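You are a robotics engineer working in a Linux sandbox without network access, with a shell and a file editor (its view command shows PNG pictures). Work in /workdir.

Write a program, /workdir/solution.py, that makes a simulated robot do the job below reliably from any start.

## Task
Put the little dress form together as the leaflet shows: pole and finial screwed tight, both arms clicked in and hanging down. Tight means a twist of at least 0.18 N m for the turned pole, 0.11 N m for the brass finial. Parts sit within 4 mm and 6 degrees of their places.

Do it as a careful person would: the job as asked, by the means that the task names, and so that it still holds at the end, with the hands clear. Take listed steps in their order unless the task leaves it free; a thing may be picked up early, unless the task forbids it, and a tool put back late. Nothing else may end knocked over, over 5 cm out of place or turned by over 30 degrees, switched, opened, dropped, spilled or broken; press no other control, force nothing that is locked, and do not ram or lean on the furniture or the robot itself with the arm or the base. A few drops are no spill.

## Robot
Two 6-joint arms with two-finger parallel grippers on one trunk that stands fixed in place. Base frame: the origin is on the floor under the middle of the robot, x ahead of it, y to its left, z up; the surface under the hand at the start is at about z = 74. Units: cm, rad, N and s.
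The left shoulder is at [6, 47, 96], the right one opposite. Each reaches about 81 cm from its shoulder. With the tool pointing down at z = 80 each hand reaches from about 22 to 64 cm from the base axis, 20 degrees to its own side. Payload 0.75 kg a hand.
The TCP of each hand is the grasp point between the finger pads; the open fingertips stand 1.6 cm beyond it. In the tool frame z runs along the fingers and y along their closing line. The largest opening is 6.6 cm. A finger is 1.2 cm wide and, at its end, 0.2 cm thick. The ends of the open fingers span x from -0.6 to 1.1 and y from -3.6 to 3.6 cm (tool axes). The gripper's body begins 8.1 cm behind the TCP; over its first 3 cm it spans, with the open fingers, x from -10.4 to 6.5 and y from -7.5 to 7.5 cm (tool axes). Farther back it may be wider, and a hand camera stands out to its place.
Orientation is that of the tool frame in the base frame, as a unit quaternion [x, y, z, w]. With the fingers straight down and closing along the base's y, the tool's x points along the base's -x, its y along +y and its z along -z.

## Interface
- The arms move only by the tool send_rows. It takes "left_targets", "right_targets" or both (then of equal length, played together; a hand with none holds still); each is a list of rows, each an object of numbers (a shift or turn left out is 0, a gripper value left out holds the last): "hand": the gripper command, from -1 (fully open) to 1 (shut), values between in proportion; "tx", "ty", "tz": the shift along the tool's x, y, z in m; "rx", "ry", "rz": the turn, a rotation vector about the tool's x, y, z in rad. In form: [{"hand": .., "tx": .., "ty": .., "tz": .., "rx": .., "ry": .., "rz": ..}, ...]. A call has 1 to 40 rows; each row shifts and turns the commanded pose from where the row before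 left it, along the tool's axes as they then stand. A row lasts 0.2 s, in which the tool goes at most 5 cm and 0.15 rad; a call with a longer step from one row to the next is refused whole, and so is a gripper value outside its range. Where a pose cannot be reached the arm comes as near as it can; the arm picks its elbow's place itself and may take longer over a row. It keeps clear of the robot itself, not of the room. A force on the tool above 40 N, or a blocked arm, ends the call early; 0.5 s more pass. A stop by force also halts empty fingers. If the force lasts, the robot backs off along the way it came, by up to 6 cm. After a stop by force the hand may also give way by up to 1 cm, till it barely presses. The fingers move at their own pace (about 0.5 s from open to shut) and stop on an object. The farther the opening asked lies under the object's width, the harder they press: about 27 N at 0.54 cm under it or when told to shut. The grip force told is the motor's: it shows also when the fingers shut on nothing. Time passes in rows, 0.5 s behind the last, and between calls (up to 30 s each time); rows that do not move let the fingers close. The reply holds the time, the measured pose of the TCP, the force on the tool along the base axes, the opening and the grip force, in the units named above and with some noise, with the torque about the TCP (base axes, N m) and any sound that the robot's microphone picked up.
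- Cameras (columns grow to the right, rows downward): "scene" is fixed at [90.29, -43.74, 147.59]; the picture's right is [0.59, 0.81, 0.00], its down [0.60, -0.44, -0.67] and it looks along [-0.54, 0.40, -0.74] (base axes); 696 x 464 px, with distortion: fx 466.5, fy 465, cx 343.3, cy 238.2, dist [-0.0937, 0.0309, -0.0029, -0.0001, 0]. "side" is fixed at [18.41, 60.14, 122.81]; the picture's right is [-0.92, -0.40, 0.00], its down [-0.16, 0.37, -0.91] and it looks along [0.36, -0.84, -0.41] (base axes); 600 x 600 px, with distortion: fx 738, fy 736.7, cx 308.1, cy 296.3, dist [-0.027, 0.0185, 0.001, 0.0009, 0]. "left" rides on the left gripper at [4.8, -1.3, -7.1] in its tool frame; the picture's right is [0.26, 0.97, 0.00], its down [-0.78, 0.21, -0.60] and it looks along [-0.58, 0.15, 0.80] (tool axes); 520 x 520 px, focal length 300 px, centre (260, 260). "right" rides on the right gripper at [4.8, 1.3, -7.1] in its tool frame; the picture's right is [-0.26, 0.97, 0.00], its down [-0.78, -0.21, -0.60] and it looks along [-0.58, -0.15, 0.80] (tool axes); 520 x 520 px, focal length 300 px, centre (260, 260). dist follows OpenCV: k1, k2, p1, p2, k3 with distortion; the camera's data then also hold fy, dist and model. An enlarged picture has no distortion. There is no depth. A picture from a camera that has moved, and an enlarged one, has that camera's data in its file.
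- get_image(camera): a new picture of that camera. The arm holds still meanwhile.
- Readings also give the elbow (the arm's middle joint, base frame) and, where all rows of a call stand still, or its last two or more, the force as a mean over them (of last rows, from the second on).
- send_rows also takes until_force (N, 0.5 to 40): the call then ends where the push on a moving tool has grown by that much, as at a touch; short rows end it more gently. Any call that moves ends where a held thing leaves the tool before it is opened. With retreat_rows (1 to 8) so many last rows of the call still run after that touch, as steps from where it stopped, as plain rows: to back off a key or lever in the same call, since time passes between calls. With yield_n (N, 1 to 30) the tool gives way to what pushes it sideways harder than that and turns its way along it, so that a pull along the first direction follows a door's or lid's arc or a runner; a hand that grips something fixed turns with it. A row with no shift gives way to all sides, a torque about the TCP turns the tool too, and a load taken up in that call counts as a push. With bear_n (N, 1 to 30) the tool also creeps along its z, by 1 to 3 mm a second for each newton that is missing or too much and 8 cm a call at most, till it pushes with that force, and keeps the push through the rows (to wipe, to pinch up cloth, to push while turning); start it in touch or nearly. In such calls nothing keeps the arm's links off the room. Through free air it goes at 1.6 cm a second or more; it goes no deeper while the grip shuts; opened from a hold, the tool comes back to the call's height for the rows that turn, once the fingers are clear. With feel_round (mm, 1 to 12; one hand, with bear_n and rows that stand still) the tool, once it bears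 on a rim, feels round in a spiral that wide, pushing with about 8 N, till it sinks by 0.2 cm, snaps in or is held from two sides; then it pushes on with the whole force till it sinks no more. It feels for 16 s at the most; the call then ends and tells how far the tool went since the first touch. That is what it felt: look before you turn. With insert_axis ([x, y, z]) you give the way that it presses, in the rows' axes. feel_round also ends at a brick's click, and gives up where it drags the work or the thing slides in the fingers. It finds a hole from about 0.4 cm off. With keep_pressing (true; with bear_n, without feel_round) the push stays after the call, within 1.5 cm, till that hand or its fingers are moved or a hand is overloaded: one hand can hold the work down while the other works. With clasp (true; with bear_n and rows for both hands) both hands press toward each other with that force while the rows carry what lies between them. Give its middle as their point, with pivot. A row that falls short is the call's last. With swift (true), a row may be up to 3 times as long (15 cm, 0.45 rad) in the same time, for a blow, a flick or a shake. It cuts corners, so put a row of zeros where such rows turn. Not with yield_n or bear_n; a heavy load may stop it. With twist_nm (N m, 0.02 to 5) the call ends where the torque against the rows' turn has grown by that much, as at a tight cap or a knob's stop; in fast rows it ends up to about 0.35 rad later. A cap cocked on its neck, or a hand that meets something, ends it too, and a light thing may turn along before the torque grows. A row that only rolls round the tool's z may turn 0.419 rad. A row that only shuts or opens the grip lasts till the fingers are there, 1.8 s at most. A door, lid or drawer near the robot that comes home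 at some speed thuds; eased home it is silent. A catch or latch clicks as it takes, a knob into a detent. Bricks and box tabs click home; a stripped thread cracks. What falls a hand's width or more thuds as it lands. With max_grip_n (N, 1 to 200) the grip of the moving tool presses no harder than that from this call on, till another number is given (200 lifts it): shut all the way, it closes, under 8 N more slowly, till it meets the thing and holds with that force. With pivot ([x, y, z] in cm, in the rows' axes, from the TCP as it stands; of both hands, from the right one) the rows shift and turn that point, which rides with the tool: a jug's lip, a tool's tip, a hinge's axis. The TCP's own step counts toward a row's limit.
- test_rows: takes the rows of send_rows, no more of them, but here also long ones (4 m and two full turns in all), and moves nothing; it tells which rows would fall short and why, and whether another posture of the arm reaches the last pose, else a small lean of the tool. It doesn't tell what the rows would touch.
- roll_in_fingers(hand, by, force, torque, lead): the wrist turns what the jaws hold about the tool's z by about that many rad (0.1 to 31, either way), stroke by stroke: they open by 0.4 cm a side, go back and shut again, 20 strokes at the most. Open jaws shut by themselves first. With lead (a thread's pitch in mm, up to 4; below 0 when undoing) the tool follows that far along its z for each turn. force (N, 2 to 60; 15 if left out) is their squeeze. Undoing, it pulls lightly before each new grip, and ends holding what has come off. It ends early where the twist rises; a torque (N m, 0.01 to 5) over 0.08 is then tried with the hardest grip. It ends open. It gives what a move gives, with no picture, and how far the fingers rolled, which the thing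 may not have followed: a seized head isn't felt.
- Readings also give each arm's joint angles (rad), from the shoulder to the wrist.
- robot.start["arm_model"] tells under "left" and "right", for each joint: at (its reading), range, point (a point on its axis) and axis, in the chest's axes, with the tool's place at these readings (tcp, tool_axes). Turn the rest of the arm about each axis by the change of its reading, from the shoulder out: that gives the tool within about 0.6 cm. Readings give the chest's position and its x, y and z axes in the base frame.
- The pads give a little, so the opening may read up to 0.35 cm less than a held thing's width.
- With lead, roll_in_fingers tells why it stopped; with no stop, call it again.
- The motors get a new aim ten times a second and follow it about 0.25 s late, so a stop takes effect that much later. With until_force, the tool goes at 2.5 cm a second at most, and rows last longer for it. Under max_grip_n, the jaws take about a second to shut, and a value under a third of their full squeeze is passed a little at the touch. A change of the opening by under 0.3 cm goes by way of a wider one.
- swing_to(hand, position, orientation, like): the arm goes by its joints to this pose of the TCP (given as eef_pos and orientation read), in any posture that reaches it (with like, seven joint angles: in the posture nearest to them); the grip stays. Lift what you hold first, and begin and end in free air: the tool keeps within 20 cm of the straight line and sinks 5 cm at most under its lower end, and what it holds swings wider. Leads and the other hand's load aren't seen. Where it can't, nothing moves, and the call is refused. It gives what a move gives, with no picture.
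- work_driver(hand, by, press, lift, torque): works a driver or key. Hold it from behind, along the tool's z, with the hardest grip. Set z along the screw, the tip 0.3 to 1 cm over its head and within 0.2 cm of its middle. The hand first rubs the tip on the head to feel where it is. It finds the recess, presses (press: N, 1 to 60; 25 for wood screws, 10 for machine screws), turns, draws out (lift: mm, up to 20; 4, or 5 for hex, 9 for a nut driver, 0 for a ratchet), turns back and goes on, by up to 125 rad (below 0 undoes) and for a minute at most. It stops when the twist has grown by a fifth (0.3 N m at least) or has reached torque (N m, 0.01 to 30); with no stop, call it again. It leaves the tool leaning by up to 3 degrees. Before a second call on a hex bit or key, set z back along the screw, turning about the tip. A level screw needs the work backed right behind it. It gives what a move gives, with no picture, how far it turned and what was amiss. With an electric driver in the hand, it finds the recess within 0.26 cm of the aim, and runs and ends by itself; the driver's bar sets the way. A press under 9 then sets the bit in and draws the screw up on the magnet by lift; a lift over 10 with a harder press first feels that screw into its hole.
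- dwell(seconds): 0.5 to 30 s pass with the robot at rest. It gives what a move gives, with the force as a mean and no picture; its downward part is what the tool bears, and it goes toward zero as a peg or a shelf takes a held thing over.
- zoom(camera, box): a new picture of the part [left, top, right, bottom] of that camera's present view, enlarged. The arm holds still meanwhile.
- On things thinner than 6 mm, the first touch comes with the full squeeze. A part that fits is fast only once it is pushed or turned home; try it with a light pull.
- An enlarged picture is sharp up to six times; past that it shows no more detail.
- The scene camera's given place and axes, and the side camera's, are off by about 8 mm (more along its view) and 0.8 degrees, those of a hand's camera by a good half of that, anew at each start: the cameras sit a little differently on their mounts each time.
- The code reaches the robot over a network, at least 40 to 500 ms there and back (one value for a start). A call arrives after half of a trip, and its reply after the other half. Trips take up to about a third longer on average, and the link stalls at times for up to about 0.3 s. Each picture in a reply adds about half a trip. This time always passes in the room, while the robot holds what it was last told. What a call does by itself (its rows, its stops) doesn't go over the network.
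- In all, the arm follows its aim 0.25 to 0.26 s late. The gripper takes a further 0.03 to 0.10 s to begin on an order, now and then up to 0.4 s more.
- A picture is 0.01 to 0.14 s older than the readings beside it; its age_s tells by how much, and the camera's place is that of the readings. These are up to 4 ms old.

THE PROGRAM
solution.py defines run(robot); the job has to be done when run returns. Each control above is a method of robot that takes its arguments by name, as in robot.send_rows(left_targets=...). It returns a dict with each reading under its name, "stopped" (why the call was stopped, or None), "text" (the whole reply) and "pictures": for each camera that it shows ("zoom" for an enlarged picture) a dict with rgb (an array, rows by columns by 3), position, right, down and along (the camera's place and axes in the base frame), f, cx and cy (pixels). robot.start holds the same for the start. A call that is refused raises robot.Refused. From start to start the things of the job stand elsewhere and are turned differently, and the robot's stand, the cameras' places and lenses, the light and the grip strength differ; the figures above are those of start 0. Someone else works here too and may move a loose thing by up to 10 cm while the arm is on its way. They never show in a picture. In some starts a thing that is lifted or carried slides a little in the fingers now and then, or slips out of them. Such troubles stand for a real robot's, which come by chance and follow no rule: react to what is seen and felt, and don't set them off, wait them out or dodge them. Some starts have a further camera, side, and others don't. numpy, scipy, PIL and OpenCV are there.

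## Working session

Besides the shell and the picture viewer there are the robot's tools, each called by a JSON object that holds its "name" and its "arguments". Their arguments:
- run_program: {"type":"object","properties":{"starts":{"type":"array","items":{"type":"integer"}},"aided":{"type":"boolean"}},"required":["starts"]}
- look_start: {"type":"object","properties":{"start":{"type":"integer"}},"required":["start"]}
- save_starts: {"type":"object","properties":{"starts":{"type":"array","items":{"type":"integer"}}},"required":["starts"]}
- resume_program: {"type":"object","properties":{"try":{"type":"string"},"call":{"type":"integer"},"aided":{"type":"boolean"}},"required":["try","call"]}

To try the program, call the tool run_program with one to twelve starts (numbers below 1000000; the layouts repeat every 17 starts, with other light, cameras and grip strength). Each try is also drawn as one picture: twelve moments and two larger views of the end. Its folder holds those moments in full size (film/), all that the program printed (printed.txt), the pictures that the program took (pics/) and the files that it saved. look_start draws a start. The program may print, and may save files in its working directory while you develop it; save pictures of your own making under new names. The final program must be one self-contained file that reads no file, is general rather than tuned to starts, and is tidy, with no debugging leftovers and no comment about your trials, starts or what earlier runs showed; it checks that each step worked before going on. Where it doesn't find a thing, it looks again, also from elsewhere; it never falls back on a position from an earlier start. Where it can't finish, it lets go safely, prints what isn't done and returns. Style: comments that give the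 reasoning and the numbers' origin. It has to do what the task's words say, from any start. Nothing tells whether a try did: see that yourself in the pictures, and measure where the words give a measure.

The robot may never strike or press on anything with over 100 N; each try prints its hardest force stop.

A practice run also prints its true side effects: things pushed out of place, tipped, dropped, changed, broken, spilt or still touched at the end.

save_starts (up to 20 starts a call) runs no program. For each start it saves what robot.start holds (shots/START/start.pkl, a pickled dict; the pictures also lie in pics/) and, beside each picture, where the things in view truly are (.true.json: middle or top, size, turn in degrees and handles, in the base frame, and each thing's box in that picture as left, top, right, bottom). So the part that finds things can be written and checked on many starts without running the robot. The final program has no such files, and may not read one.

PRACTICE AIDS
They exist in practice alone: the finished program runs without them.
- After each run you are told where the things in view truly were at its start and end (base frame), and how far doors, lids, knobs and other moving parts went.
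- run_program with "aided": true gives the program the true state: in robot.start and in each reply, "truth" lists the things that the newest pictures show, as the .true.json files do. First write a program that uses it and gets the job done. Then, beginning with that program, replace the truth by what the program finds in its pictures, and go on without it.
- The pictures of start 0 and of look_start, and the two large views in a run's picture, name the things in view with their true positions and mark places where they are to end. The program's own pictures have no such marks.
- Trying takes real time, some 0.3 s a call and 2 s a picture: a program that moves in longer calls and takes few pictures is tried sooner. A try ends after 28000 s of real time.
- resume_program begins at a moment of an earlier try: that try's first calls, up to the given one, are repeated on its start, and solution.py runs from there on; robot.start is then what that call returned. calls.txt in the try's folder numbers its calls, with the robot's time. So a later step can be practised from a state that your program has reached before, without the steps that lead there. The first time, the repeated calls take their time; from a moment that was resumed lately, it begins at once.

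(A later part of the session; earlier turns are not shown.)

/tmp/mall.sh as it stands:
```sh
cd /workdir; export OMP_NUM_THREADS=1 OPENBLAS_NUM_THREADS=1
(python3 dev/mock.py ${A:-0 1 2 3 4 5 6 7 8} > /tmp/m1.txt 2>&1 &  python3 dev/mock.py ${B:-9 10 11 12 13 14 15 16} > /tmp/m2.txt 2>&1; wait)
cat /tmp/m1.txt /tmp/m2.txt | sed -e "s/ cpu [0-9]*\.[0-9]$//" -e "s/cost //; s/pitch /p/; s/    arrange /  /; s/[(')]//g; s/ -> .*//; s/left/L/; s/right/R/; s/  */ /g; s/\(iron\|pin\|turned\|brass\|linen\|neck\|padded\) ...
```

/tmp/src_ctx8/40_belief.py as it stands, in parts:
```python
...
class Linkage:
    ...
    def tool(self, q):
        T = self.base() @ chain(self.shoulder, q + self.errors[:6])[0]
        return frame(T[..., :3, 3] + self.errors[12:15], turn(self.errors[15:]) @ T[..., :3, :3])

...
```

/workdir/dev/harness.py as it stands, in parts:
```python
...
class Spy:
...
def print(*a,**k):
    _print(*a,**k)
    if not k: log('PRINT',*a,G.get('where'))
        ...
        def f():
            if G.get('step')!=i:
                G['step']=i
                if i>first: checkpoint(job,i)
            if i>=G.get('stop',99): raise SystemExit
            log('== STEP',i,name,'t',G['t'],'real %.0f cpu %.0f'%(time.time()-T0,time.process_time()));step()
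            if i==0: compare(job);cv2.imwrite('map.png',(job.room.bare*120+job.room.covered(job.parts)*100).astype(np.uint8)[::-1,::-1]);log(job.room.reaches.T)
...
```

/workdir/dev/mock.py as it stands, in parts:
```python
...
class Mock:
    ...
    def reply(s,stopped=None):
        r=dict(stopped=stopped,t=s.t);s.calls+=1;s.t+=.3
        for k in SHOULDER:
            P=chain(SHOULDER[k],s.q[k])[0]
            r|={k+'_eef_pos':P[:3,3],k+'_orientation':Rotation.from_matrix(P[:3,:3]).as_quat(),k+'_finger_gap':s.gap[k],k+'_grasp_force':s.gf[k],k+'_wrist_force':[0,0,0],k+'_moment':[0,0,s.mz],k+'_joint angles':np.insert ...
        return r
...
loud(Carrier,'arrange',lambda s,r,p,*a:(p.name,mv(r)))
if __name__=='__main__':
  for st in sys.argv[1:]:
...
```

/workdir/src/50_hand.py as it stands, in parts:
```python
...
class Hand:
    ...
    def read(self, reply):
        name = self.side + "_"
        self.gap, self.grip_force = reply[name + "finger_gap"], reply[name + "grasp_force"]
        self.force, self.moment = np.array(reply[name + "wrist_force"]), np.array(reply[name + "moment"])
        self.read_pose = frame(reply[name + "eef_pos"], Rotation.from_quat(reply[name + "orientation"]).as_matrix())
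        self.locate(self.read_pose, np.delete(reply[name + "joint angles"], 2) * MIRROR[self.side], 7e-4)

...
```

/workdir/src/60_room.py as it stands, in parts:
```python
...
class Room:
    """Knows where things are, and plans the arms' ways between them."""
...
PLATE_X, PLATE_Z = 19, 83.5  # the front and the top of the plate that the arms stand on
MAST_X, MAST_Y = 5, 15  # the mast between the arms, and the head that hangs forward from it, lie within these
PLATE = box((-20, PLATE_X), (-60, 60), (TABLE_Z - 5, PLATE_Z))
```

```bash
cd /workdir; sed -i "s/r=dict(stopped=stopped,t=s.t)/r=dict(stopped=stopped,t=s.t,text='')/" dev/mock.py; python3 - <<'E'
s=open('/workdir/dev/mock.py').read()
s=s.replace("if __name__=='__main__':","""_plan=Room.plan
def plan(s,hand,goal,*a):
    t=time.process_time()
    try: w=_plan(s,hand,goal,*a)
    except Trouble: print('  NOWAY %.1f'%(time.process_time()-t),[f.name for f in traceback.extract_stack()][-5:-1]);raise
    T=hand.linkage.tool(np.vstack([np.linspace(a,b,9) for a,b in zip([hand.joints]+w,w)]))[:,:3,3]
    L=np.linalg.norm(np.diff(T,axis=0),axis=1).sum()
    if time.process_time()-t>2 or T[:,0].min()<17 or T[:,2].max()>130 or L>np.linalg.norm(T[0]-T[-1])+70: print('  ODD %.1f len %.0f'%(time.process_time()-t,L),T[::9].round(0).tolist(),T[-1].round(0),[f.name for f in traceback.extract_stack()][-5:-1])
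    return w
Room.plan=plan
if __name__=='__main__':""")
open('/workdir/dev/mock.py','w').write(s)
E
bash /tmp/mall.sh >/dev/null; grep -E "START|TROUBLE|Traceback|ODD|NOWAY|JUMP|end t" /tmp/m1.txt /tmp/m2.txt | cut -d: -f2- | cut -c1-260
```

```text
START 0
  ODD 1.4 len 81 [[31.0, 4.0, 110.0], [27.0, 2.0, 123.0], [25.0, -3.0, 142.0], [25.0, -0.0, 127.0]] [ 32.   7. 102.] ['screw_finial', 'steady', 'close_on', 'go']
  ODD 1.2 len 62 [[32.0, 8.0, 102.0], [25.0, 2.0, 121.0], [24.0, 0.0, 134.0], [27.0, 1.0, 123.0]] [ 31.   4. 110.] ['cs', 'check_screwed', 'view_mate', 'aim']
  ODD 3.0 len 131 [[32.0, 4.0, 98.0], [28.0, -1.0, 123.0], [28.0, 2.0, 134.0], [41.0, -9.0, 142.0]] [ 53. -19.  81.] ['hang', 'take', 'close_on', 'go']
  end t 817 calls 341 pics 109 cpu 22
START 1
  ODD 1.3 len 81 [[31.0, 4.0, 110.0], [27.0, 2.0, 123.0], [24.0, -4.0, 142.0], [23.0, 2.0, 128.0], [30.0, 5.0, 111.0]] [ 32.   7. 103.] ['screw_finial', 'steady', 'close_on', 'go']
  ODD 1.0 len 60 [[32.0, 8.0, 103.0], [27.0, 5.0, 116.0], [23.0, 1.0, 128.0], [27.0, 1.0, 129.0], [29.0, 2.0, 118.0]] [ 31.   4. 110.] ['cs', 'check_screwed', 'view_mate', 'aim']
  ODD 2.7 len 126 [[32.0, 4.0, 98.0], [28.0, -1.0, 117.0], [28.0, 2.0, 133.0], [37.0, -5.0, 143.0], [49.0, -10.0, 85.0]] [ 49. -10.  81.] ['hang', 'take', 'close_on', 'go']
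  ODD 2.2 len 118 [[50.0, -12.0, 79.0], [43.0, -12.0, 110.0], [28.0, -6.0, 142.0], [25.0, 3.0, 110.0]] [29.  6. 97.] ['<lambda>', 'add_arms', 'hang', 'go']
  end t 836 calls 354 pics 112 cpu 29
START 2
  ODD 1.3 len 80 [[32.0, 5.0, 110.0], [28.0, 3.0, 123.0], [25.0, -4.0, 142.0], [24.0, 3.0, 128.0], [31.0, 6.0, 111.0]] [ 32.   8. 103.] ['screw_finial', 'steady', 'close_on', 'go']
  ODD 1.1 len 68 [[33.0, 9.0, 103.0], [24.0, 4.0, 122.0], [24.0, 2.0, 128.0], [27.0, -1.0, 135.0], [30.0, 4.0, 118.0]] [ 32.   5. 110.] ['cs', 'check_screwed', 'view_mate', 'aim']
  ODD 2.4 len 125 [[53.0, -15.0, 79.0], [49.0, -16.0, 107.0], [29.0, -3.0, 143.0], [22.0, 7.0, 122.0], [25.0, 7.0, 110.0]] [30.  7. 97.] ['<lambda>', 'add_arms', 'hang', 'go']
  end t 845 calls 359 pics 115 cpu 29
START 3
  ODD 1.2 len 65 [[31.0, 4.0, 110.0], [27.0, 2.0, 123.0], [25.0, -1.0, 135.0], [25.0, -0.0, 127.0]] [ 32.   7. 102.] ['screw_finial', 'steady', 'close_on', 'go']
  ODD 1.2 len 62 [[32.0, 8.0, 102.0], [25.0, 2.0, 121.0], [24.0, 1.0, 134.0], [27.0, 1.0, 123.0]] [ 31.   4. 110.] ['cs', 'check_screwed', 'view_mate', 'aim']
  end t 878 calls 377 pics 119 cpu 27
START 4
  ODD 1.4 len 74 [[32.0, 6.0, 110.0], [29.0, 3.0, 123.0], [28.0, -0.0, 135.0], [23.0, 2.0, 134.0], [24.0, 4.0, 121.0]] [ 33.   9. 102.] ['screw_finial', 'steady', 'close_on', 'go']
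  ODD 1.3 len 65 [[33.0, 8.0, 102.0], [24.0, 6.0, 121.0], [23.0, 1.0, 134.0], [29.0, 3.0, 123.0]] [ 32.   6. 110.] ['cs', 'check_screwed', 'view_mate', 'aim']
  ODD 2.8 len 119 [[34.0, 6.0, 97.0], [30.0, -1.0, 122.0], [44.0, -12.0, 140.0]] [ 54. -19.  81.] ['hang', 'take', 'close_on', 'go']
  ODD 2.0 len 153 [[55.0, -21.0, 79.0], [32.0, -5.0, 153.0], [22.0, 12.0, 129.0], [27.0, 10.0, 105.0]] [29. 10. 97.] ['<lambda>', 'add_arms', 'hang', 'go']
  end t 885 calls 366 pics 115 cpu 30
START 5
  ODD 1.8 len 78 [[35.0, 3.0, 110.0], [30.0, -6.0, 135.0], [24.0, 2.0, 134.0]] [ 29.   6. 102.] ['screw_finial', 'steady', 'close_on', 'go']
  ODD 1.2 len 61 [[29.0, 5.0, 102.0], [23.0, 1.0, 121.0], [22.0, -1.0, 134.0], [25.0, -0.0, 123.0]] [ 28.   3. 110.] ['cs', 'check_screwed', 'view_mate', 'aim']
  end t 845 calls 373 pics 119 cpu 34
START 6
  ODD 1.4 len 63 [[28.0, 7.0, 110.0], [25.0, 4.0, 123.0], [27.0, 0.0, 134.0], [31.0, 6.0, 115.0]] [ 32.   8. 102.] ['screw_finial', 'steady', 'close_on', 'go']
  ODD 1.1 len 63 [[32.0, 7.0, 102.0], [26.0, 4.0, 121.0], [23.0, 2.0, 134.0], [28.0, 2.0, 123.0]] [ 32.   5. 110.] ['cs', 'check_screwed', 'view_mate', 'aim']
  end t 865 calls 375 pics 119 cpu 30
START 7
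  ODD 1.3 len 67 [[34.0, 8.0, 110.0], [30.0, 5.0, 129.0], [26.0, 7.0, 134.0], [26.0, 9.0, 121.0]] [ 35.  11. 102.] ['screw_finial', 'steady', 'close_on', 'go']
  ODD 1.3 len 65 [[36.0, 13.0, 102.0], [30.0, 6.0, 121.0], [28.0, 2.0, 134.0], [30.0, 3.0, 129.0]] [ 34.   8. 110.] ['cs', 'check_screwed', 'view_mate', 'aim']
  ODD 3.0 len 138 [[51.0, -16.0, 79.0], [32.0, -2.0, 147.0], [24.0, 14.0, 129.0], [26.0, 12.0, 110.0]] [31. 12. 97.] ['<lambda>', 'add_arms', 'hang', 'go']
  end t 881 calls 375 pics 118 cpu 56
START 8
  ODD 1.7 len 88 [[35.0, 3.0, 113.0], [27.0, -12.0, 145.0], [24.0, 1.0, 128.0], [25.0, 3.0, 122.0]] [ 29.   5. 103.] ['screw_finial', 'steady', 'close_on', 'go']
  ODD 1.2 len 66 [[29.0, 6.0, 103.0], [21.0, -1.0, 122.0], [24.0, -3.0, 128.0], [24.0, -3.0, 135.0], [26.0, 0.0, 118.0]] [ 28.   2. 110.] ['cs', 'check_screwed', 'view_mate', 'aim']
  end t 853 calls 352 pics 112 cpu 29
START 9
  TROUBLE 3, the pole, screwed tight no camera gets a view of the iron foot ['put_on', 'mount']
  end t 229 calls 101 pics 29 cpu 14
START 10
  ODD 1.4 len 61 [[31.0, 5.0, 112.0], [29.0, 0.0, 131.0], [30.0, 3.0, 134.0], [32.0, 7.0, 106.0]] [ 32.   7. 102.] ['screw_finial', 'steady', 'close_on', 'go']
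  ODD 1.2 len 62 [[32.0, 8.0, 102.0], [25.0, 3.0, 121.0], [25.0, 1.0, 134.0], [27.0, 1.0, 123.0]] [ 31.   4. 110.] ['cs', 'check_screwed', 'view_mate', 'aim']
  end t 884 calls 376 pics 117 cpu 26
START 11
  ODD 1.4 len 82 [[32.0, 8.0, 103.0], [27.0, 5.0, 116.0], [23.0, 1.0, 128.0], [25.0, -5.0, 142.0], [29.0, 2.0, 118.0]] [ 31.   4. 110.] ['cs', 'check_screwed', 'view_mate', 'aim']
  ODD 2.3 len 144 [[54.0, -11.0, 79.0], [41.0, -18.0, 152.0], [37.0, 2.0, 101.0]] [37.  4. 97.] ['<lambda>', 'add_arms', 'hang', 'go']
  ODD 2.4 len 129 [[32.0, 4.0, 98.0], [28.0, -1.0, 117.0], [28.0, 2.0, 133.0], [35.0, -5.0, 147.0]] [44. -5. 81.] ['hang', 'take', 'close_on', 'go']
  end t 875 calls 372 pics 117 cpu 35
START 12
  ODD 1.3 len 65 [[29.0, 2.0, 110.0], [25.0, 0.0, 123.0], [25.0, 0.0, 129.0], [24.0, -4.0, 135.0], [28.0, 3.0, 111.0]] [ 30.   5. 103.] ['screw_finial', 'steady', 'close_on', 'go']
  ODD 1.3 len 65 [[30.0, 6.0, 103.0], [22.0, -1.0, 122.0], [24.0, -7.0, 135.0], [26.0, -1.0, 123.0]] [ 29.   2. 110.] ['cs', 'check_screwed', 'view_mate', 'aim']
  end t 871 calls 387 pics 122 cpu 32
START 13
  ODD 1.5 len 66 [[27.0, 5.0, 110.0], [27.0, 3.0, 123.0], [27.0, 3.0, 129.0], [25.0, 2.0, 134.0], [26.0, 4.0, 121.0]] [ 31.   6. 102.] ['screw_finial', 'steady', 'close_on', 'go']
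  ODD 1.2 len 61 [[30.0, 5.0, 102.0], [26.0, 1.0, 121.0], [25.0, -1.0, 134.0], [27.0, -0.0, 129.0], [28.0, 2.0, 118.0]] [ 30.   3. 110.] ['cs', 'check_screwed', 'view_mate', 'aim']
  ODD 2.5 len 119 [[53.0, -15.0, 79.0], [28.0, -7.0, 141.0], [24.0, 2.0, 110.0]] [28.  5. 97.] ['<lambda>', 'add_arms', 'hang', 'go']
  end t 904 calls 381 pics 122 cpu 37
START 14
  ODD 1.6 len 72 [[32.0, 6.0, 110.0], [29.0, 4.0, 123.0], [27.0, 1.0, 135.0], [24.0, 2.0, 135.0], [26.0, 6.0, 122.0]] [ 33.   9. 103.] ['screw_finial', 'steady', 'close_on', 'go']
  ODD 1.2 len 76 [[34.0, 10.0, 103.0], [25.0, 10.0, 116.0], [23.0, 2.0, 135.0], [28.0, -0.0, 135.0], [31.0, 5.0, 118.0]] [ 32.   6. 110.] ['cs', 'check_screwed', 'view_mate', 'aim']
  end t 870 calls 375 pics 120 cpu 29
START 15
  ODD 1.0 len 59 [[32.0, 9.0, 103.0], [24.0, 3.0, 122.0], [23.0, 2.0, 128.0], [27.0, 2.0, 129.0], [27.0, 2.0, 123.0]] [ 31.   5. 110.] ['cs', 'check_screwed', 'view_mate', 'aim']
  ODD 2.1 len 129 [[54.0, -20.0, 79.0], [29.0, -4.0, 143.0], [21.0, 7.0, 129.0], [24.0, 7.0, 110.0]] [28.  7. 97.] ['<lambda>', 'add_arms', 'hang', 'go']
  ODD 1.8 len 95 [[32.0, 5.0, 98.0], [28.0, -1.0, 123.0], [28.0, -1.0, 130.0], [29.0, -3.0, 137.0]] [ 31.   0. 105.] ['<module>', 'look_over', 'view_mate', 'aim']
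  end t 828 calls 343 pics 110 cpu 23
START 16
  TROUBLE 2, the pin dish the pin dish does not go onto the iron foot ['put_on', 'mount', 'insert']
  end t 255 calls 132 pics 44 cpu 12
```

```bash
cd /workdir; export OMP_NUM_THREADS=1; sed -i 's/MAST_X, MAST_Y = 5, 15/MAST_X, MAST_Y = 8, 15/' src/60_room.py; (V=1 python3 dev/mock.py 9 > /tmp/m1.txt 2>&1 & V=1 python3 dev/mock.py 16 > /tmp/m2.txt 2>&1; wait); cat /tmp/m1.txt /tmp/m2.txt | cut -c1-200 | head -60
```

```text
START 9
  done finding the parts t 9 cpu 0
    plan_work ('left', array([38., 16., 74.]), ['neck cap']) cpu 0.0
    shift ('neck cap', 'left cost 0.6 pitch 0 -> [42. 27. 74.]') cpu 0.2
    arrange ('padded arm', 'right cost 1.0 pitch 89 -> [ 42.  14. 100.]') cpu 0.0
    shift ('padded arm', 'right cost 1.2 pitch 111 -> [ 39. -26.  75.]') cpu 0.7
    arrange ('padded arm', 'right cost 0.8 pitch 89 -> [ 35.  12. 100.]') cpu 2.5
    arrange ('iron foot', 'left cost 1.0 pitch 10 -> [38. 16. 74.]') cpu 1.9
    shift ('iron foot', 'left cost 1.0 pitch 10 -> [38. 16. 74.]') cpu 0.3
  done 1, the iron foot t 130 cpu 10
    arrange ('pin dish', 'left cost 0.3 pitch 0 -> [38. 16. 76.]') cpu 0.6
  done 2, the pin dish t 184 cpu 12
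    arrange ('turned pole', 'left cost 1.2 pitch 40 -> [38. 16. 77.]') cpu 0.3
  TROUBLE 3, the pole, screwed tight no camera gets a view of the iron foot ['put_on', 'mount']
  end t 219 calls 99 pics 29 cpu 13
START 16
  done finding the parts t 9 cpu 0
    plan_work ('left', array([35., 14., 74.]), ['brass finial']) cpu 0.0
    shift ('brass finial', 'left cost 0.6 pitch 0 -> [42. 27. 74.]') cpu 0.2
    shift ('padded arm', 'right cost 1.0 pitch 91 -> [ 57. -28.  75.]') cpu 0.3
    arrange ('padded arm', 'right cost 0.9 pitch 89 -> [ 32.  10. 100.]') cpu 2.8
    arrange ('padded arm', 'right cost 1.9 pitch 89 -> [ 36.   9. 100.]') cpu 0.0
    arrange ('iron foot', 'left cost 1.9 pitch 20 -> [35. 14. 74.]') cpu 2.6
    shift ('iron foot', 'left cost 1.9 pitch 20 -> [35. 14. 74.]') cpu 0.2
  done 1, the iron foot t 121 cpu 9
    arrange ('pin dish', 'left cost 0.9 pitch 20 -> [35. 14. 76.]') cpu 0.5
      look right pin dish 53 0.22 look_at_mate
      look right pin dish 53 0.22 look_at_mate
      look right pin dish 53 0.22 look_at_mate
      look right pin dish 53 0.22 look_at_mate
      look right pin dish 54 0.22 look_at_mate
      look right pin dish 54 0.22 look_at_mate
      look right pin dish 55 0.22 look_at_mate
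      look right pin dish 55 0.22 look_at_mate
      look right pin dish 55 0.23 look_at_mate
      look right pin dish 55 0.23 look_at_mate
      look right pin dish 55 0.22 look_at_mate
      look right pin dish 55 0.22 look_at_mate
  TROUBLE 2, the pin dish the pin dish does not go onto the iron foot ['put_on', 'mount', 'insert']
  end t 255 calls 132 pics 44 cpu 11
```

```bash
cd /workdir; wc -l src/*; cat src/84_carrying.py
```

```text
    11 src/00_head.py
   133 src/10_geometry.py
   148 src/20_solids.py
    36 src/25_shapes.py
   206 src/30_picture.py
   104 src/35_search.py
   118 src/40_belief.py
   304 src/50_hand.py
   376 src/60_room.py
   289 src/70_sight.py
   345 src/80_skills.py
   127 src/82_survey.py
   213 src/84_carrying.py
   135 src/85_fitting.py
   109 src/87_screwing.py
   127 src/89_hanging.py
   129 src/95_job.py
  2910 total
# ---------------------------------------------------------------------------------------------
# Making room, and shifting parts to where the hand that needs them reaches well
# ---------------------------------------------------------------------------------------------
HANDY = 2.6  # a move that costs more is worth a stop on the way
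OFF_TABLE, OFF_SHOULDER = 3, 3.5  # how far off its place a carried part arrives
MEETINGS = np.array([[40.0, 0, 98], [36, -10, 98], [36, 10, 98]])  # both hands reach there, lying level


class Carrier(Surveyor):
    def resting(self, part, spot, yaw):
        """The part's pose when it lies as laid out, with its middle over spot. A padded arm gets
        its peg level on the nearer side."""
        rest = part.rests()[0]
        upward = -part.local[2, :3] if isinstance(part.parent, Linkage) else part.pose[2, :3]
        if part in self.arms and upward[1] < 0:
            rest = part.spun(rest, np.pi)
        return frame(spot, about(2, yaw)) @ rest

    def fitter_of(self, part):
        return self.helper if part in self.arms else self.worker

    def free_places(self, part, carrier, count=8):
        """(cost, pose) pairs on the bare table, clear of the work, within the carrier's reach and
        as near as may be to where the part's fitter works best, 44 cm from its shoulder."""
        spots, yaws = grid(*BENCH, 2), YAWS[::2 if part in self.arms else 24]
        outlines = np.array([carry(self.resting(part, np.zeros(3), yaw), part.points[::7]) for yaw in yaws])
        outlines = spots[:, None, None] + outlines
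        space = self.room.space(outlines, [part]).min(2)
        near, far = (np.linalg.norm((spots - h.shoulder)[:, :2], axis=1)[:, None] for h in (self.fitter_of(part), carrier))
        cost = 0.05 * np.abs(near - 44) + 0.1 * np.maximum(far - 56, 0) + 3 / (space + 0.01)
        # The gripper's bracket sweeps 12.5 cm round the pole, at the height of the torso's chest.
        from_work = np.linalg.norm((outlines - self.place)[..., :2], axis=3).min(2)
        cost[np.minimum(space, from_work - (11 if part is self.torso else 6.5)) < 2] = np.inf
        places, taken = [], []
        for i in np.argsort(cost.min(1)):
            if cost[i].min() < np.inf and len(taken) < count and all(np.linalg.norm(spots[i] - t) > 4 for t in taken):
                taken.append(spots[i])
                turns = zip(cost[i], yaws) if part in self.arms else ((cost[i, 0], yaw) for yaw in YAWS)
                places += [(c, self.resting(part, spots[i], yaw)) for c, yaw in turns if c < np.inf]
        return places

    def shift(self, part, move):
        self.take(part, move)
        self.put_down(move.hand, [(0, move.goal)])

    def stops(self, part):
        """Each hand's cheapest moves that set the part down on a free place."""
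        grasps = self.grasps(part)
        if part in self.arms:
            # With the peg toward the palm, no hand could lay it level.
            grasps = [g for hold in ARM_HOLDS for g in self.grasps(part, hold=hold) if unit(g.local[:2, 2])[0] > -0.8]
        for hand in self.hands:
            places = self.free_places(part, hand)
            for _ in range(3):
                move = self.choose(part, grasps, places, OFF_TABLE, [hand])
                if move is None:
                    break
                yield move
                places = [(cost, pose) for cost, pose in places
                          if np.linalg.norm(carry(pose, part.middle) - carry(move.goal, part.middle)) > 3]

    def set_aside(self, part):
        move = min(self.stops(part), key=lambda move: move.cost, default=None)
        if move is None:
            raise Trouble(f"there is no place for the {part.name}")
        self.shift(part, move)

    def put_back(self, hand):
        """Set the held part down on a free place or where it was, with the grip that it has.
        If there is no way to either, it is lowered where it is, provided that the table is bare there."""
        part = hand.held
        if part is self.foot and part.pose[2, 3] < TABLE_Z + 2:
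            return self.stand(hand, self.resting(part, np.r_[part.pose[:2, 3], TABLE_Z], heading(part.pose[:3, 0])))
        places = self.free_places(part, hand) + [(2, hand.taken_from)] * (hand.taken_from is not None)
        try:
            self.put_down(hand, places)
        except NoWay:
            if self.room.space(part.corners, [part]).min() == 0:
                raise
            self.stand(hand, shifted(part.pose, UP * (TABLE_Z - carry(part.pose, part.points)[:, 2].min())))

    def turn_over(self, part):
        """A flat part that lies upside down goes from hand to hand, and the second takes it from its underside."""
        here, moves = part.local, []
        part.local = self.resting(part, self.place, 0)
        seconds = self.grasps(part, (0,))
        part.local = here
        for giver, taker in (self.hands, self.hands[::-1]):
            goals = []
            for spot, swing, pitch, roll in itertools.product(MEETINGS, (-0.4, 0, 0.4), (1.0, 1.5), YAWS[::3]):
                tool = frame(spot, tool_axes(heading(giver.shoulder - taker.shoulder) + swing, pitch, roll))
                rated = self.rate(taker, [tool, tool @ frame((0, 0, -6))], OPEN, [], [part])
                if rated:
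                    goals += [(rated[0], tool @ inverse(grasp.local)) for grasp in seconds[:2]]
            moves.append(self.choose(part, [g for g in self.grasps(part) if g.cost < 0.7], goals, 0, [giver]))
        move = min(filter(None, moves), key=lambda move: move.cost, default=None)
        if move is None:
            raise Trouble(f"no hand can turn the {part.name} over")
        giver, taker, options = move.hand, self.room.other(move.hand), []
        self.take(part, move)
        self.go(giver, move.leaving)
        for grasp in seconds:
            tool = part.pose @ grasp.local
            rated = self.rate(taker, [tool @ frame((0, 0, -back)) for back in (0, 3, 6)], grasp.gap, [], [part])
            if rated:
                apart = self.room.clearance(taker, rated[1], grasp.gap, [], [part], enough=1).min()
                options += [(rated[0] - 3 * apart, grasp, rated[1])] * bool(apart > -0.2)
        if not options:
            raise Trouble(f"the {taker.side} hand does not get at the {part.name}")
        _, grasp, postures = min(options, key=lambda option: option[0])
        self.close_on(taker, part, grasp, postures)
        self.attach(taker, part, grasp)
        giver.held = giver.taken_from = None
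        self.release(giver, part)
        self.sight.look(giver.camera, part)
        self.put_back(taker)

    def best_stop(self, part, chooser, least):
        """The stop on the way, if any, after which the chooser's move costs less than `least`."""
        best, here = None, part.local
        for stop in self.stops(part):
            part.local = stop.goal
            onward = chooser()
            part.local = here
            if onward is not None and onward.cost + 0.3 * max(stop.cost - HANDY, 0) < least:
                best, least = stop, onward.cost + 0.3 * max(stop.cost - HANDY, 0)
        return best

    def arrange(self, part, chooser, needed=True):
        """The move that chooser finds, after a stop on the way where that makes it much easier.
        If there is none and it is needed, the neighbour that is to blame is set aside."""
        self.glance()
        if part.wrong_way_up(part.pose):
            (self.set_aside if part in self.arms else self.turn_over)(part)
        direct = chooser()
        if direct is None or direct.cost > HANDY:
            stop = self.best_stop(part, chooser, np.inf if direct is None else direct.cost - 0.5)
            if stop is not None:
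                self.shift(part, stop)
                direct = chooser()
        if direct is not None or not needed:
            return direct
        neighbours = [p for p in self.parts if p.known and p.parent is None and p not in (part, self.foot)]
        for other in sorted(neighbours, key=lambda p: np.linalg.norm(p.centre - part.centre) - p.size)[:3]:
            other.known = False
            to_blame = chooser() or self.best_stop(part, chooser, np.inf)
            other.known = True
            if to_blame:
                self.set_aside(other)
                direct = self.arrange(part, chooser, False)
                if direct is not None:
                    return direct
        raise Trouble(f"no hand can bring the {part.name} to its place")

    def plan_work(self):
        """Choose where to build. The finial ends up 34 cm high, and a hand gets straight down onto
        it only 41 to 47 cm from its shoulder; the other hand reaches there from up to 73 cm.
        Each part that has to be shifted, being in the way or too far from its hand, costs about 1."""
        spots, options = grid(*BENCH, 1), []
        spots = spots[self.room.space(spots, self.parts) > 6]
        for hand, other in (self.hands, self.hands[::-1]):
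            near, far = (np.linalg.norm((spots - h.shoulder)[:, :2], axis=1) for h in (hand, other))
            relays = sum(np.linalg.norm((p.centre - (other if p in self.arms else hand).shoulder)[:2]) > 62
                         for p in self.parts)
            for spot, a, b in zip(spots, near, far):
                if 41 < a < 47 and b < 73:
                    gaps = {p: np.linalg.norm((carry(p.pose, p.points) - spot)[:, :2], axis=1).min()
                            - (13 if p is self.torso else 7.5) for p in self.parts if p is not self.foot}
                    in_way = [p for p in gaps if gaps[p] < 0]
                    cost = 0.15 * abs(a - 44) + 0.08 * abs(b - 68) + sum(1 + p.heavy for p in in_way) \
                        + 0.7 * relays + 0.1 * sum(max(3 - abs(gap), 0) for gap in gaps.values())
                    options.append((cost, hand, spot, in_way))
        if not options:
            raise Trouble("there is no place to build the form")
        _, self.worker, self.place, in_way = min(options, key=lambda option: option[0])
        self.helper = self.room.other(self.worker)
        return in_way

    def shoulders(self):
        """A padded arm's seat for each way in which the torso can be turned."""
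        return [frame(self.torso.pose[:3, 3], about(2, yaw)) @ self.socket(1).seat for yaw in YAWS]

    def fetch_arm(self, arm):
        """The helper's move that takes a padded arm to the shoulder of the torso, turned to suit.
        The hand leans away from the peg, which keeps the fingers off the torso. Its camera is toward
        the arm's upper end."""
        grasps = [g for g in self.grasps(arm, (-100, -90, -80)) if g.local[0, 2] > 0]
        goals = [(0, seat) for seat in self.shoulders()]
        return self.choose(arm, grasps, goals, OFF_SHOULDER, [self.helper], True, self.stack())

    def as_if_built(self, action):
        """The action's result with the form standing in its place."""
        saved = self.belief.save()
        self.foot.put(None, frame(self.place), np.zeros(6))
        for part, mate in self.mates.items():
            part.put(mate.base, mate.base.pose @ mate.seat, np.zeros(6))
        result = action()
        self.belief.restore(saved)
        return result

    def lay_arms_ready(self):
        """Once the torso is on, it is in the way of shifting the padded arms."""
        for arm in sorted(self.arms, key=lambda a: np.linalg.norm(a.centre - self.helper.shoulder)):
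            self.arrange(arm, lambda: self.as_if_built(lambda: self.fetch_arm(arm)), False)

    def set_foot(self):
        for part in self.plan_work():
            self.set_aside(part)
        self.lay_arms_ready()
        if np.linalg.norm((self.foot.pose[:3, 3] - self.place)[:2]) > 1.5:
            goals = [(0, frame(self.place, about(2, yaw))) for yaw in YAWS]
            self.shift(self.foot, self.arrange(self.foot, lambda: self.choose(
                self.foot, self.grasps(self.foot), goals, OFF_TABLE, self.hands)))
```

```bash
cd /workdir; cat src/85_fitting.py; cat /tmp/mall.sh
```

```text
# ---------------------------------------------------------------------------------------------
# Fitting: bringing a held part onto its stud or into its hole
# ---------------------------------------------------------------------------------------------
class Fitter(Carrier):
    def offer(self, hand, mate, out):
        """The tool's pose that holds its part `out` cm off the seat; a round part keeps its turn."""
        part, seat = hand.held, mate.base.pose @ shifted(mate.seat, mate.out * out)
        if part not in self.arms:
            seat = frame(seat[:3, 3], turn_between(part.pose[:3, 2], seat[:3, 2]) @ part.pose[:3, :3])
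        return self.tool_for(hand, seat)

    def standing_out(self, part, mate):
        """How far the part is off its seat: along the way in, and aside."""
        off = (inverse(mate.base.pose) @ part.pose)[:3, 3] - mate.seat[:3, 3]
        return off @ mate.out, np.linalg.norm(np.cross(off, mate.out))

    def seated(self, part, mate, within=0.3):
        """The task allows 4 mm and 6 degrees; a quarter of that is kept for the error of the look."""
        return self.standing_out(part, mate)[0] < within and \
            angle_between(part.pose[:3, 2], mate.base.pose[:3, 2]) < 4.5 * DEG

    def watch(self, hand, mate):
        """Bring the other hand's camera up, looking as nearly along the line on which the fingers
        close as they allow: a held part can swivel about that line."""
        observer, mouth = self.room.other(hand), carry(mate.base.pose, mate.mouth)
        side = hand.pose[:3, 1] * np.sign(hand.pose[:3, 1] @ (observer.shoulder - mouth))
        return self.sight.aim(observer, mouth + np.outer([-0.5, 0, 0.5], UP), 20,
                              from_about(heading(side), 20 * DEG), but=[mate.base, hand.held], part=hand.held)

    @staticmethod
    def round_joint(part, mate):
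        """Points that a picture of the joint should take in."""
        mouth = carry(mate.base.pose, mate.mouth)
        return np.vstack([part.corners, mouth + (2.5 + 0.3 * part.size) * np.vstack([np.eye(3), -np.eye(3)])])

    def look_at_mate(self, camera, part, mate):
        """True if the part shows and its base does not belie it. A held part may have slid or
        swivelled between the pads since the last look, but not across them."""
        if isinstance(part.parent, Linkage):
            self.belief.loosen(part.slot, [0.15, 0.02, 0.15, 0.01, 0.03, 0.01])
        for _ in range(2):
            # A touch shifts the foot, and sways the torso on its rod.
            self.belief.loosen(self.foot.slot, [0.04, 0.04, 0, 0, 0, 0])
            if mate.base is self.torso:
                self.belief.loosen(self.torso.slot, [0.02, 0.02, 0.02, 0.004, 0.004, 0])
            part_seen, base_seen = self.sight.look(camera, part, mate.base, points=self.round_joint(part, mate))
            if part_seen and base_seen is not False:
                return True
        return False

    def insert(self, hand, mate):
        """Peck: come down lightly, and if the part lands beside the mouth, lift it and look again.
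        Pressing on would swivel it in the fingers. The watching camera is least sure of the
        distance, so the hand's own looks across that, and later pecks aim beyond and short."""
        part, camera = hand.held, self.room.other(hand).camera
        for beyond in (0, 0, 0.2, -0.2, 0.35, -0.35):
            hand.glide(self.offer(hand, mate, mate.entry + 1.6))
            hand.way_out = hand.pose
            hand.feed(self.offer(hand, mate, mate.entry + 1.2), gain=0.8)
            if not self.look_at_mate(camera, part, mate):
                raise Trouble(f"the {part.name} is not seen over the {mate.base.name}")
            self.sight.look(hand.camera, part, mate.base, points=self.round_joint(part, mate))
            aside = beyond * level(heading(part.centre - camera.pose[:3, 3]))
            for out in (0.9, 0.65, 0.4):
                hand.feed(shifted(self.offer(hand, mate, mate.entry + out), aside))
            hand.push(shifted(self.offer(hand, mate, mate.entry - 0.8), aside), 3.5, 0.25, 0.3)
            # A thread holds as soon as it is on, so there the arm's readings have to do if the look fails.
            seen = self.look_at_mate(camera, part, mate) or mate.loose > 0
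            if seen and self.standing_out(part, mate)[0] < max(mate.entry - 0.35, (mate.entry + mate.loose) / 2):
                return
        raise Trouble(f"the {part.name} does not go onto the {mate.base.name}")

    def mount(self, part):
        """Set a round part onto its stud. One that has stuck there is drawn off and set on anew."""
        mate = self.mates[part]
        approach = mate.entry + 2

        def goals():
            return [(0, mate.base.pose @ mate.seat @ frame(R=about(2, yaw))) for yaw in YAWS]

        def chooser():
            return self.choose(part, self.grasps(part), goals(), approach, self.hands, True)

        move = self.arrange(part, chooser) if part.parent is None else chooser()
        if move is None:
            raise Trouble(f"no hand gets at the {part.name}")
        hand, camera = move.hand, self.room.other(move.hand).camera
        if part.parent is None:
            self.take(part, move)
            self.bring(hand, self.deliveries(hand, goals(), approach, True))
        else:
            self.close_on(hand, part, move.grasp, move.taking)
            self.attach(hand, part, move.grasp)
            hand.way_out = self.offer(hand, mate, mate.entry + 1.6)
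        self.sight.look(hand.camera, part, mate.base)
        if not self.watch(hand, mate):
            raise Trouble(f"no camera gets a view of the {mate.base.name}")
        if mate.base is self.torso:
            self.belief.loosen(self.torso.slot, [0.1] * 3 + [0.003] * 3)
        if not self.look_at_mate(camera, part, mate):
            raise Trouble(f"the {part.name} is not seen over the {mate.base.name}")
        self.insert(hand, mate)
        for force in (4.5, 7, 9):
            hand.push(self.offer(hand, mate, -1.0), force, 0.4)
            self.look_at_mate(camera, part, mate)
            out = self.standing_out(part, mate)[0] - mate.loose
            if out < 0.3:
                break
        if out > max(mate.entry / 2, 0.3):
            raise Trouble(f"the {part.name} sticks on the {mate.base.name}")
        seat = mate.base.pose @ shifted(mate.seat, mate.out * mate.loose)
        seat[:3, :3] = turn_between(part.pose[:3, 2], seat[:3, 2]) @ part.pose[:3, :3]
        hand.relax()
        self.let_go(hand, mate.base, seat, [0.04, 0.04, 0.1 + abs(out), 0.01, 0.01, 0.05])
        self.confirm(self.room.other(hand), part, mate, mate.loose + 0.3)

    def view_mate(self, hand, part, mate, swing=0.0):
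        """Bring a free hand's camera up for a look at the joint from that hand's side."""
        seat = (mate.base.pose @ mate.seat)[:3, 3]
        self.sight.aim(hand, seat + UP, 20, from_about(heading(hand.shoulder - seat) + swing, 20 * DEG),
                       but=[part, mate.base], part=part)

    def confirm(self, hand, part, mate, within=0.3):
        """See that the part sits on its seat. If no view shows it there at all, it counts as lost,
        unless the whole form has been shifted."""
        for swing in (0.6, -0.6, None):
            if self.look_at_mate(hand.camera, part, mate):
                break
            if swing is None:
                if self.sight.look(hand.camera, part.root) != [False]:
                    part.lose()
                raise Trouble(f"the {part.name} is not seen on the {mate.base.name}")
            self.view_mate(hand, part, mate, swing)
        if not self.seated(part, mate, within):
            raise Trouble(f"the {part.name} does not sit right on the {mate.base.name}")
cd /workdir; export OMP_NUM_THREADS=1 OPENBLAS_NUM_THREADS=1
(python3 dev/mock.py ${A:-0 1 2 3 4 5 6 7 8} > /tmp/m1.txt 2>&1 &  python3 dev/mock.py ${B:-9 10 11 12 13 14 15 16} > /tmp/m2.txt 2>&1; wait)
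cat /tmp/m1.txt /tmp/m2.txt | sed -e "s/ cpu [0-9]*\.[0-9]$//" -e "s/cost //; s/pitch /p/; s/    arrange /  /; s/[(')]//g; s/ -> .*//; s/left/L/; s/right/R/; s/  */ /g; s/\(iron\|pin\|turned\|brass\|linen\|neck\|padded\) //g; s/, \([LR]\)/ \1/; s/plan_work//; s/array//" | tr '\n' ';' | sed 's/START/\nS/g' | cut -c1-420; echo
```

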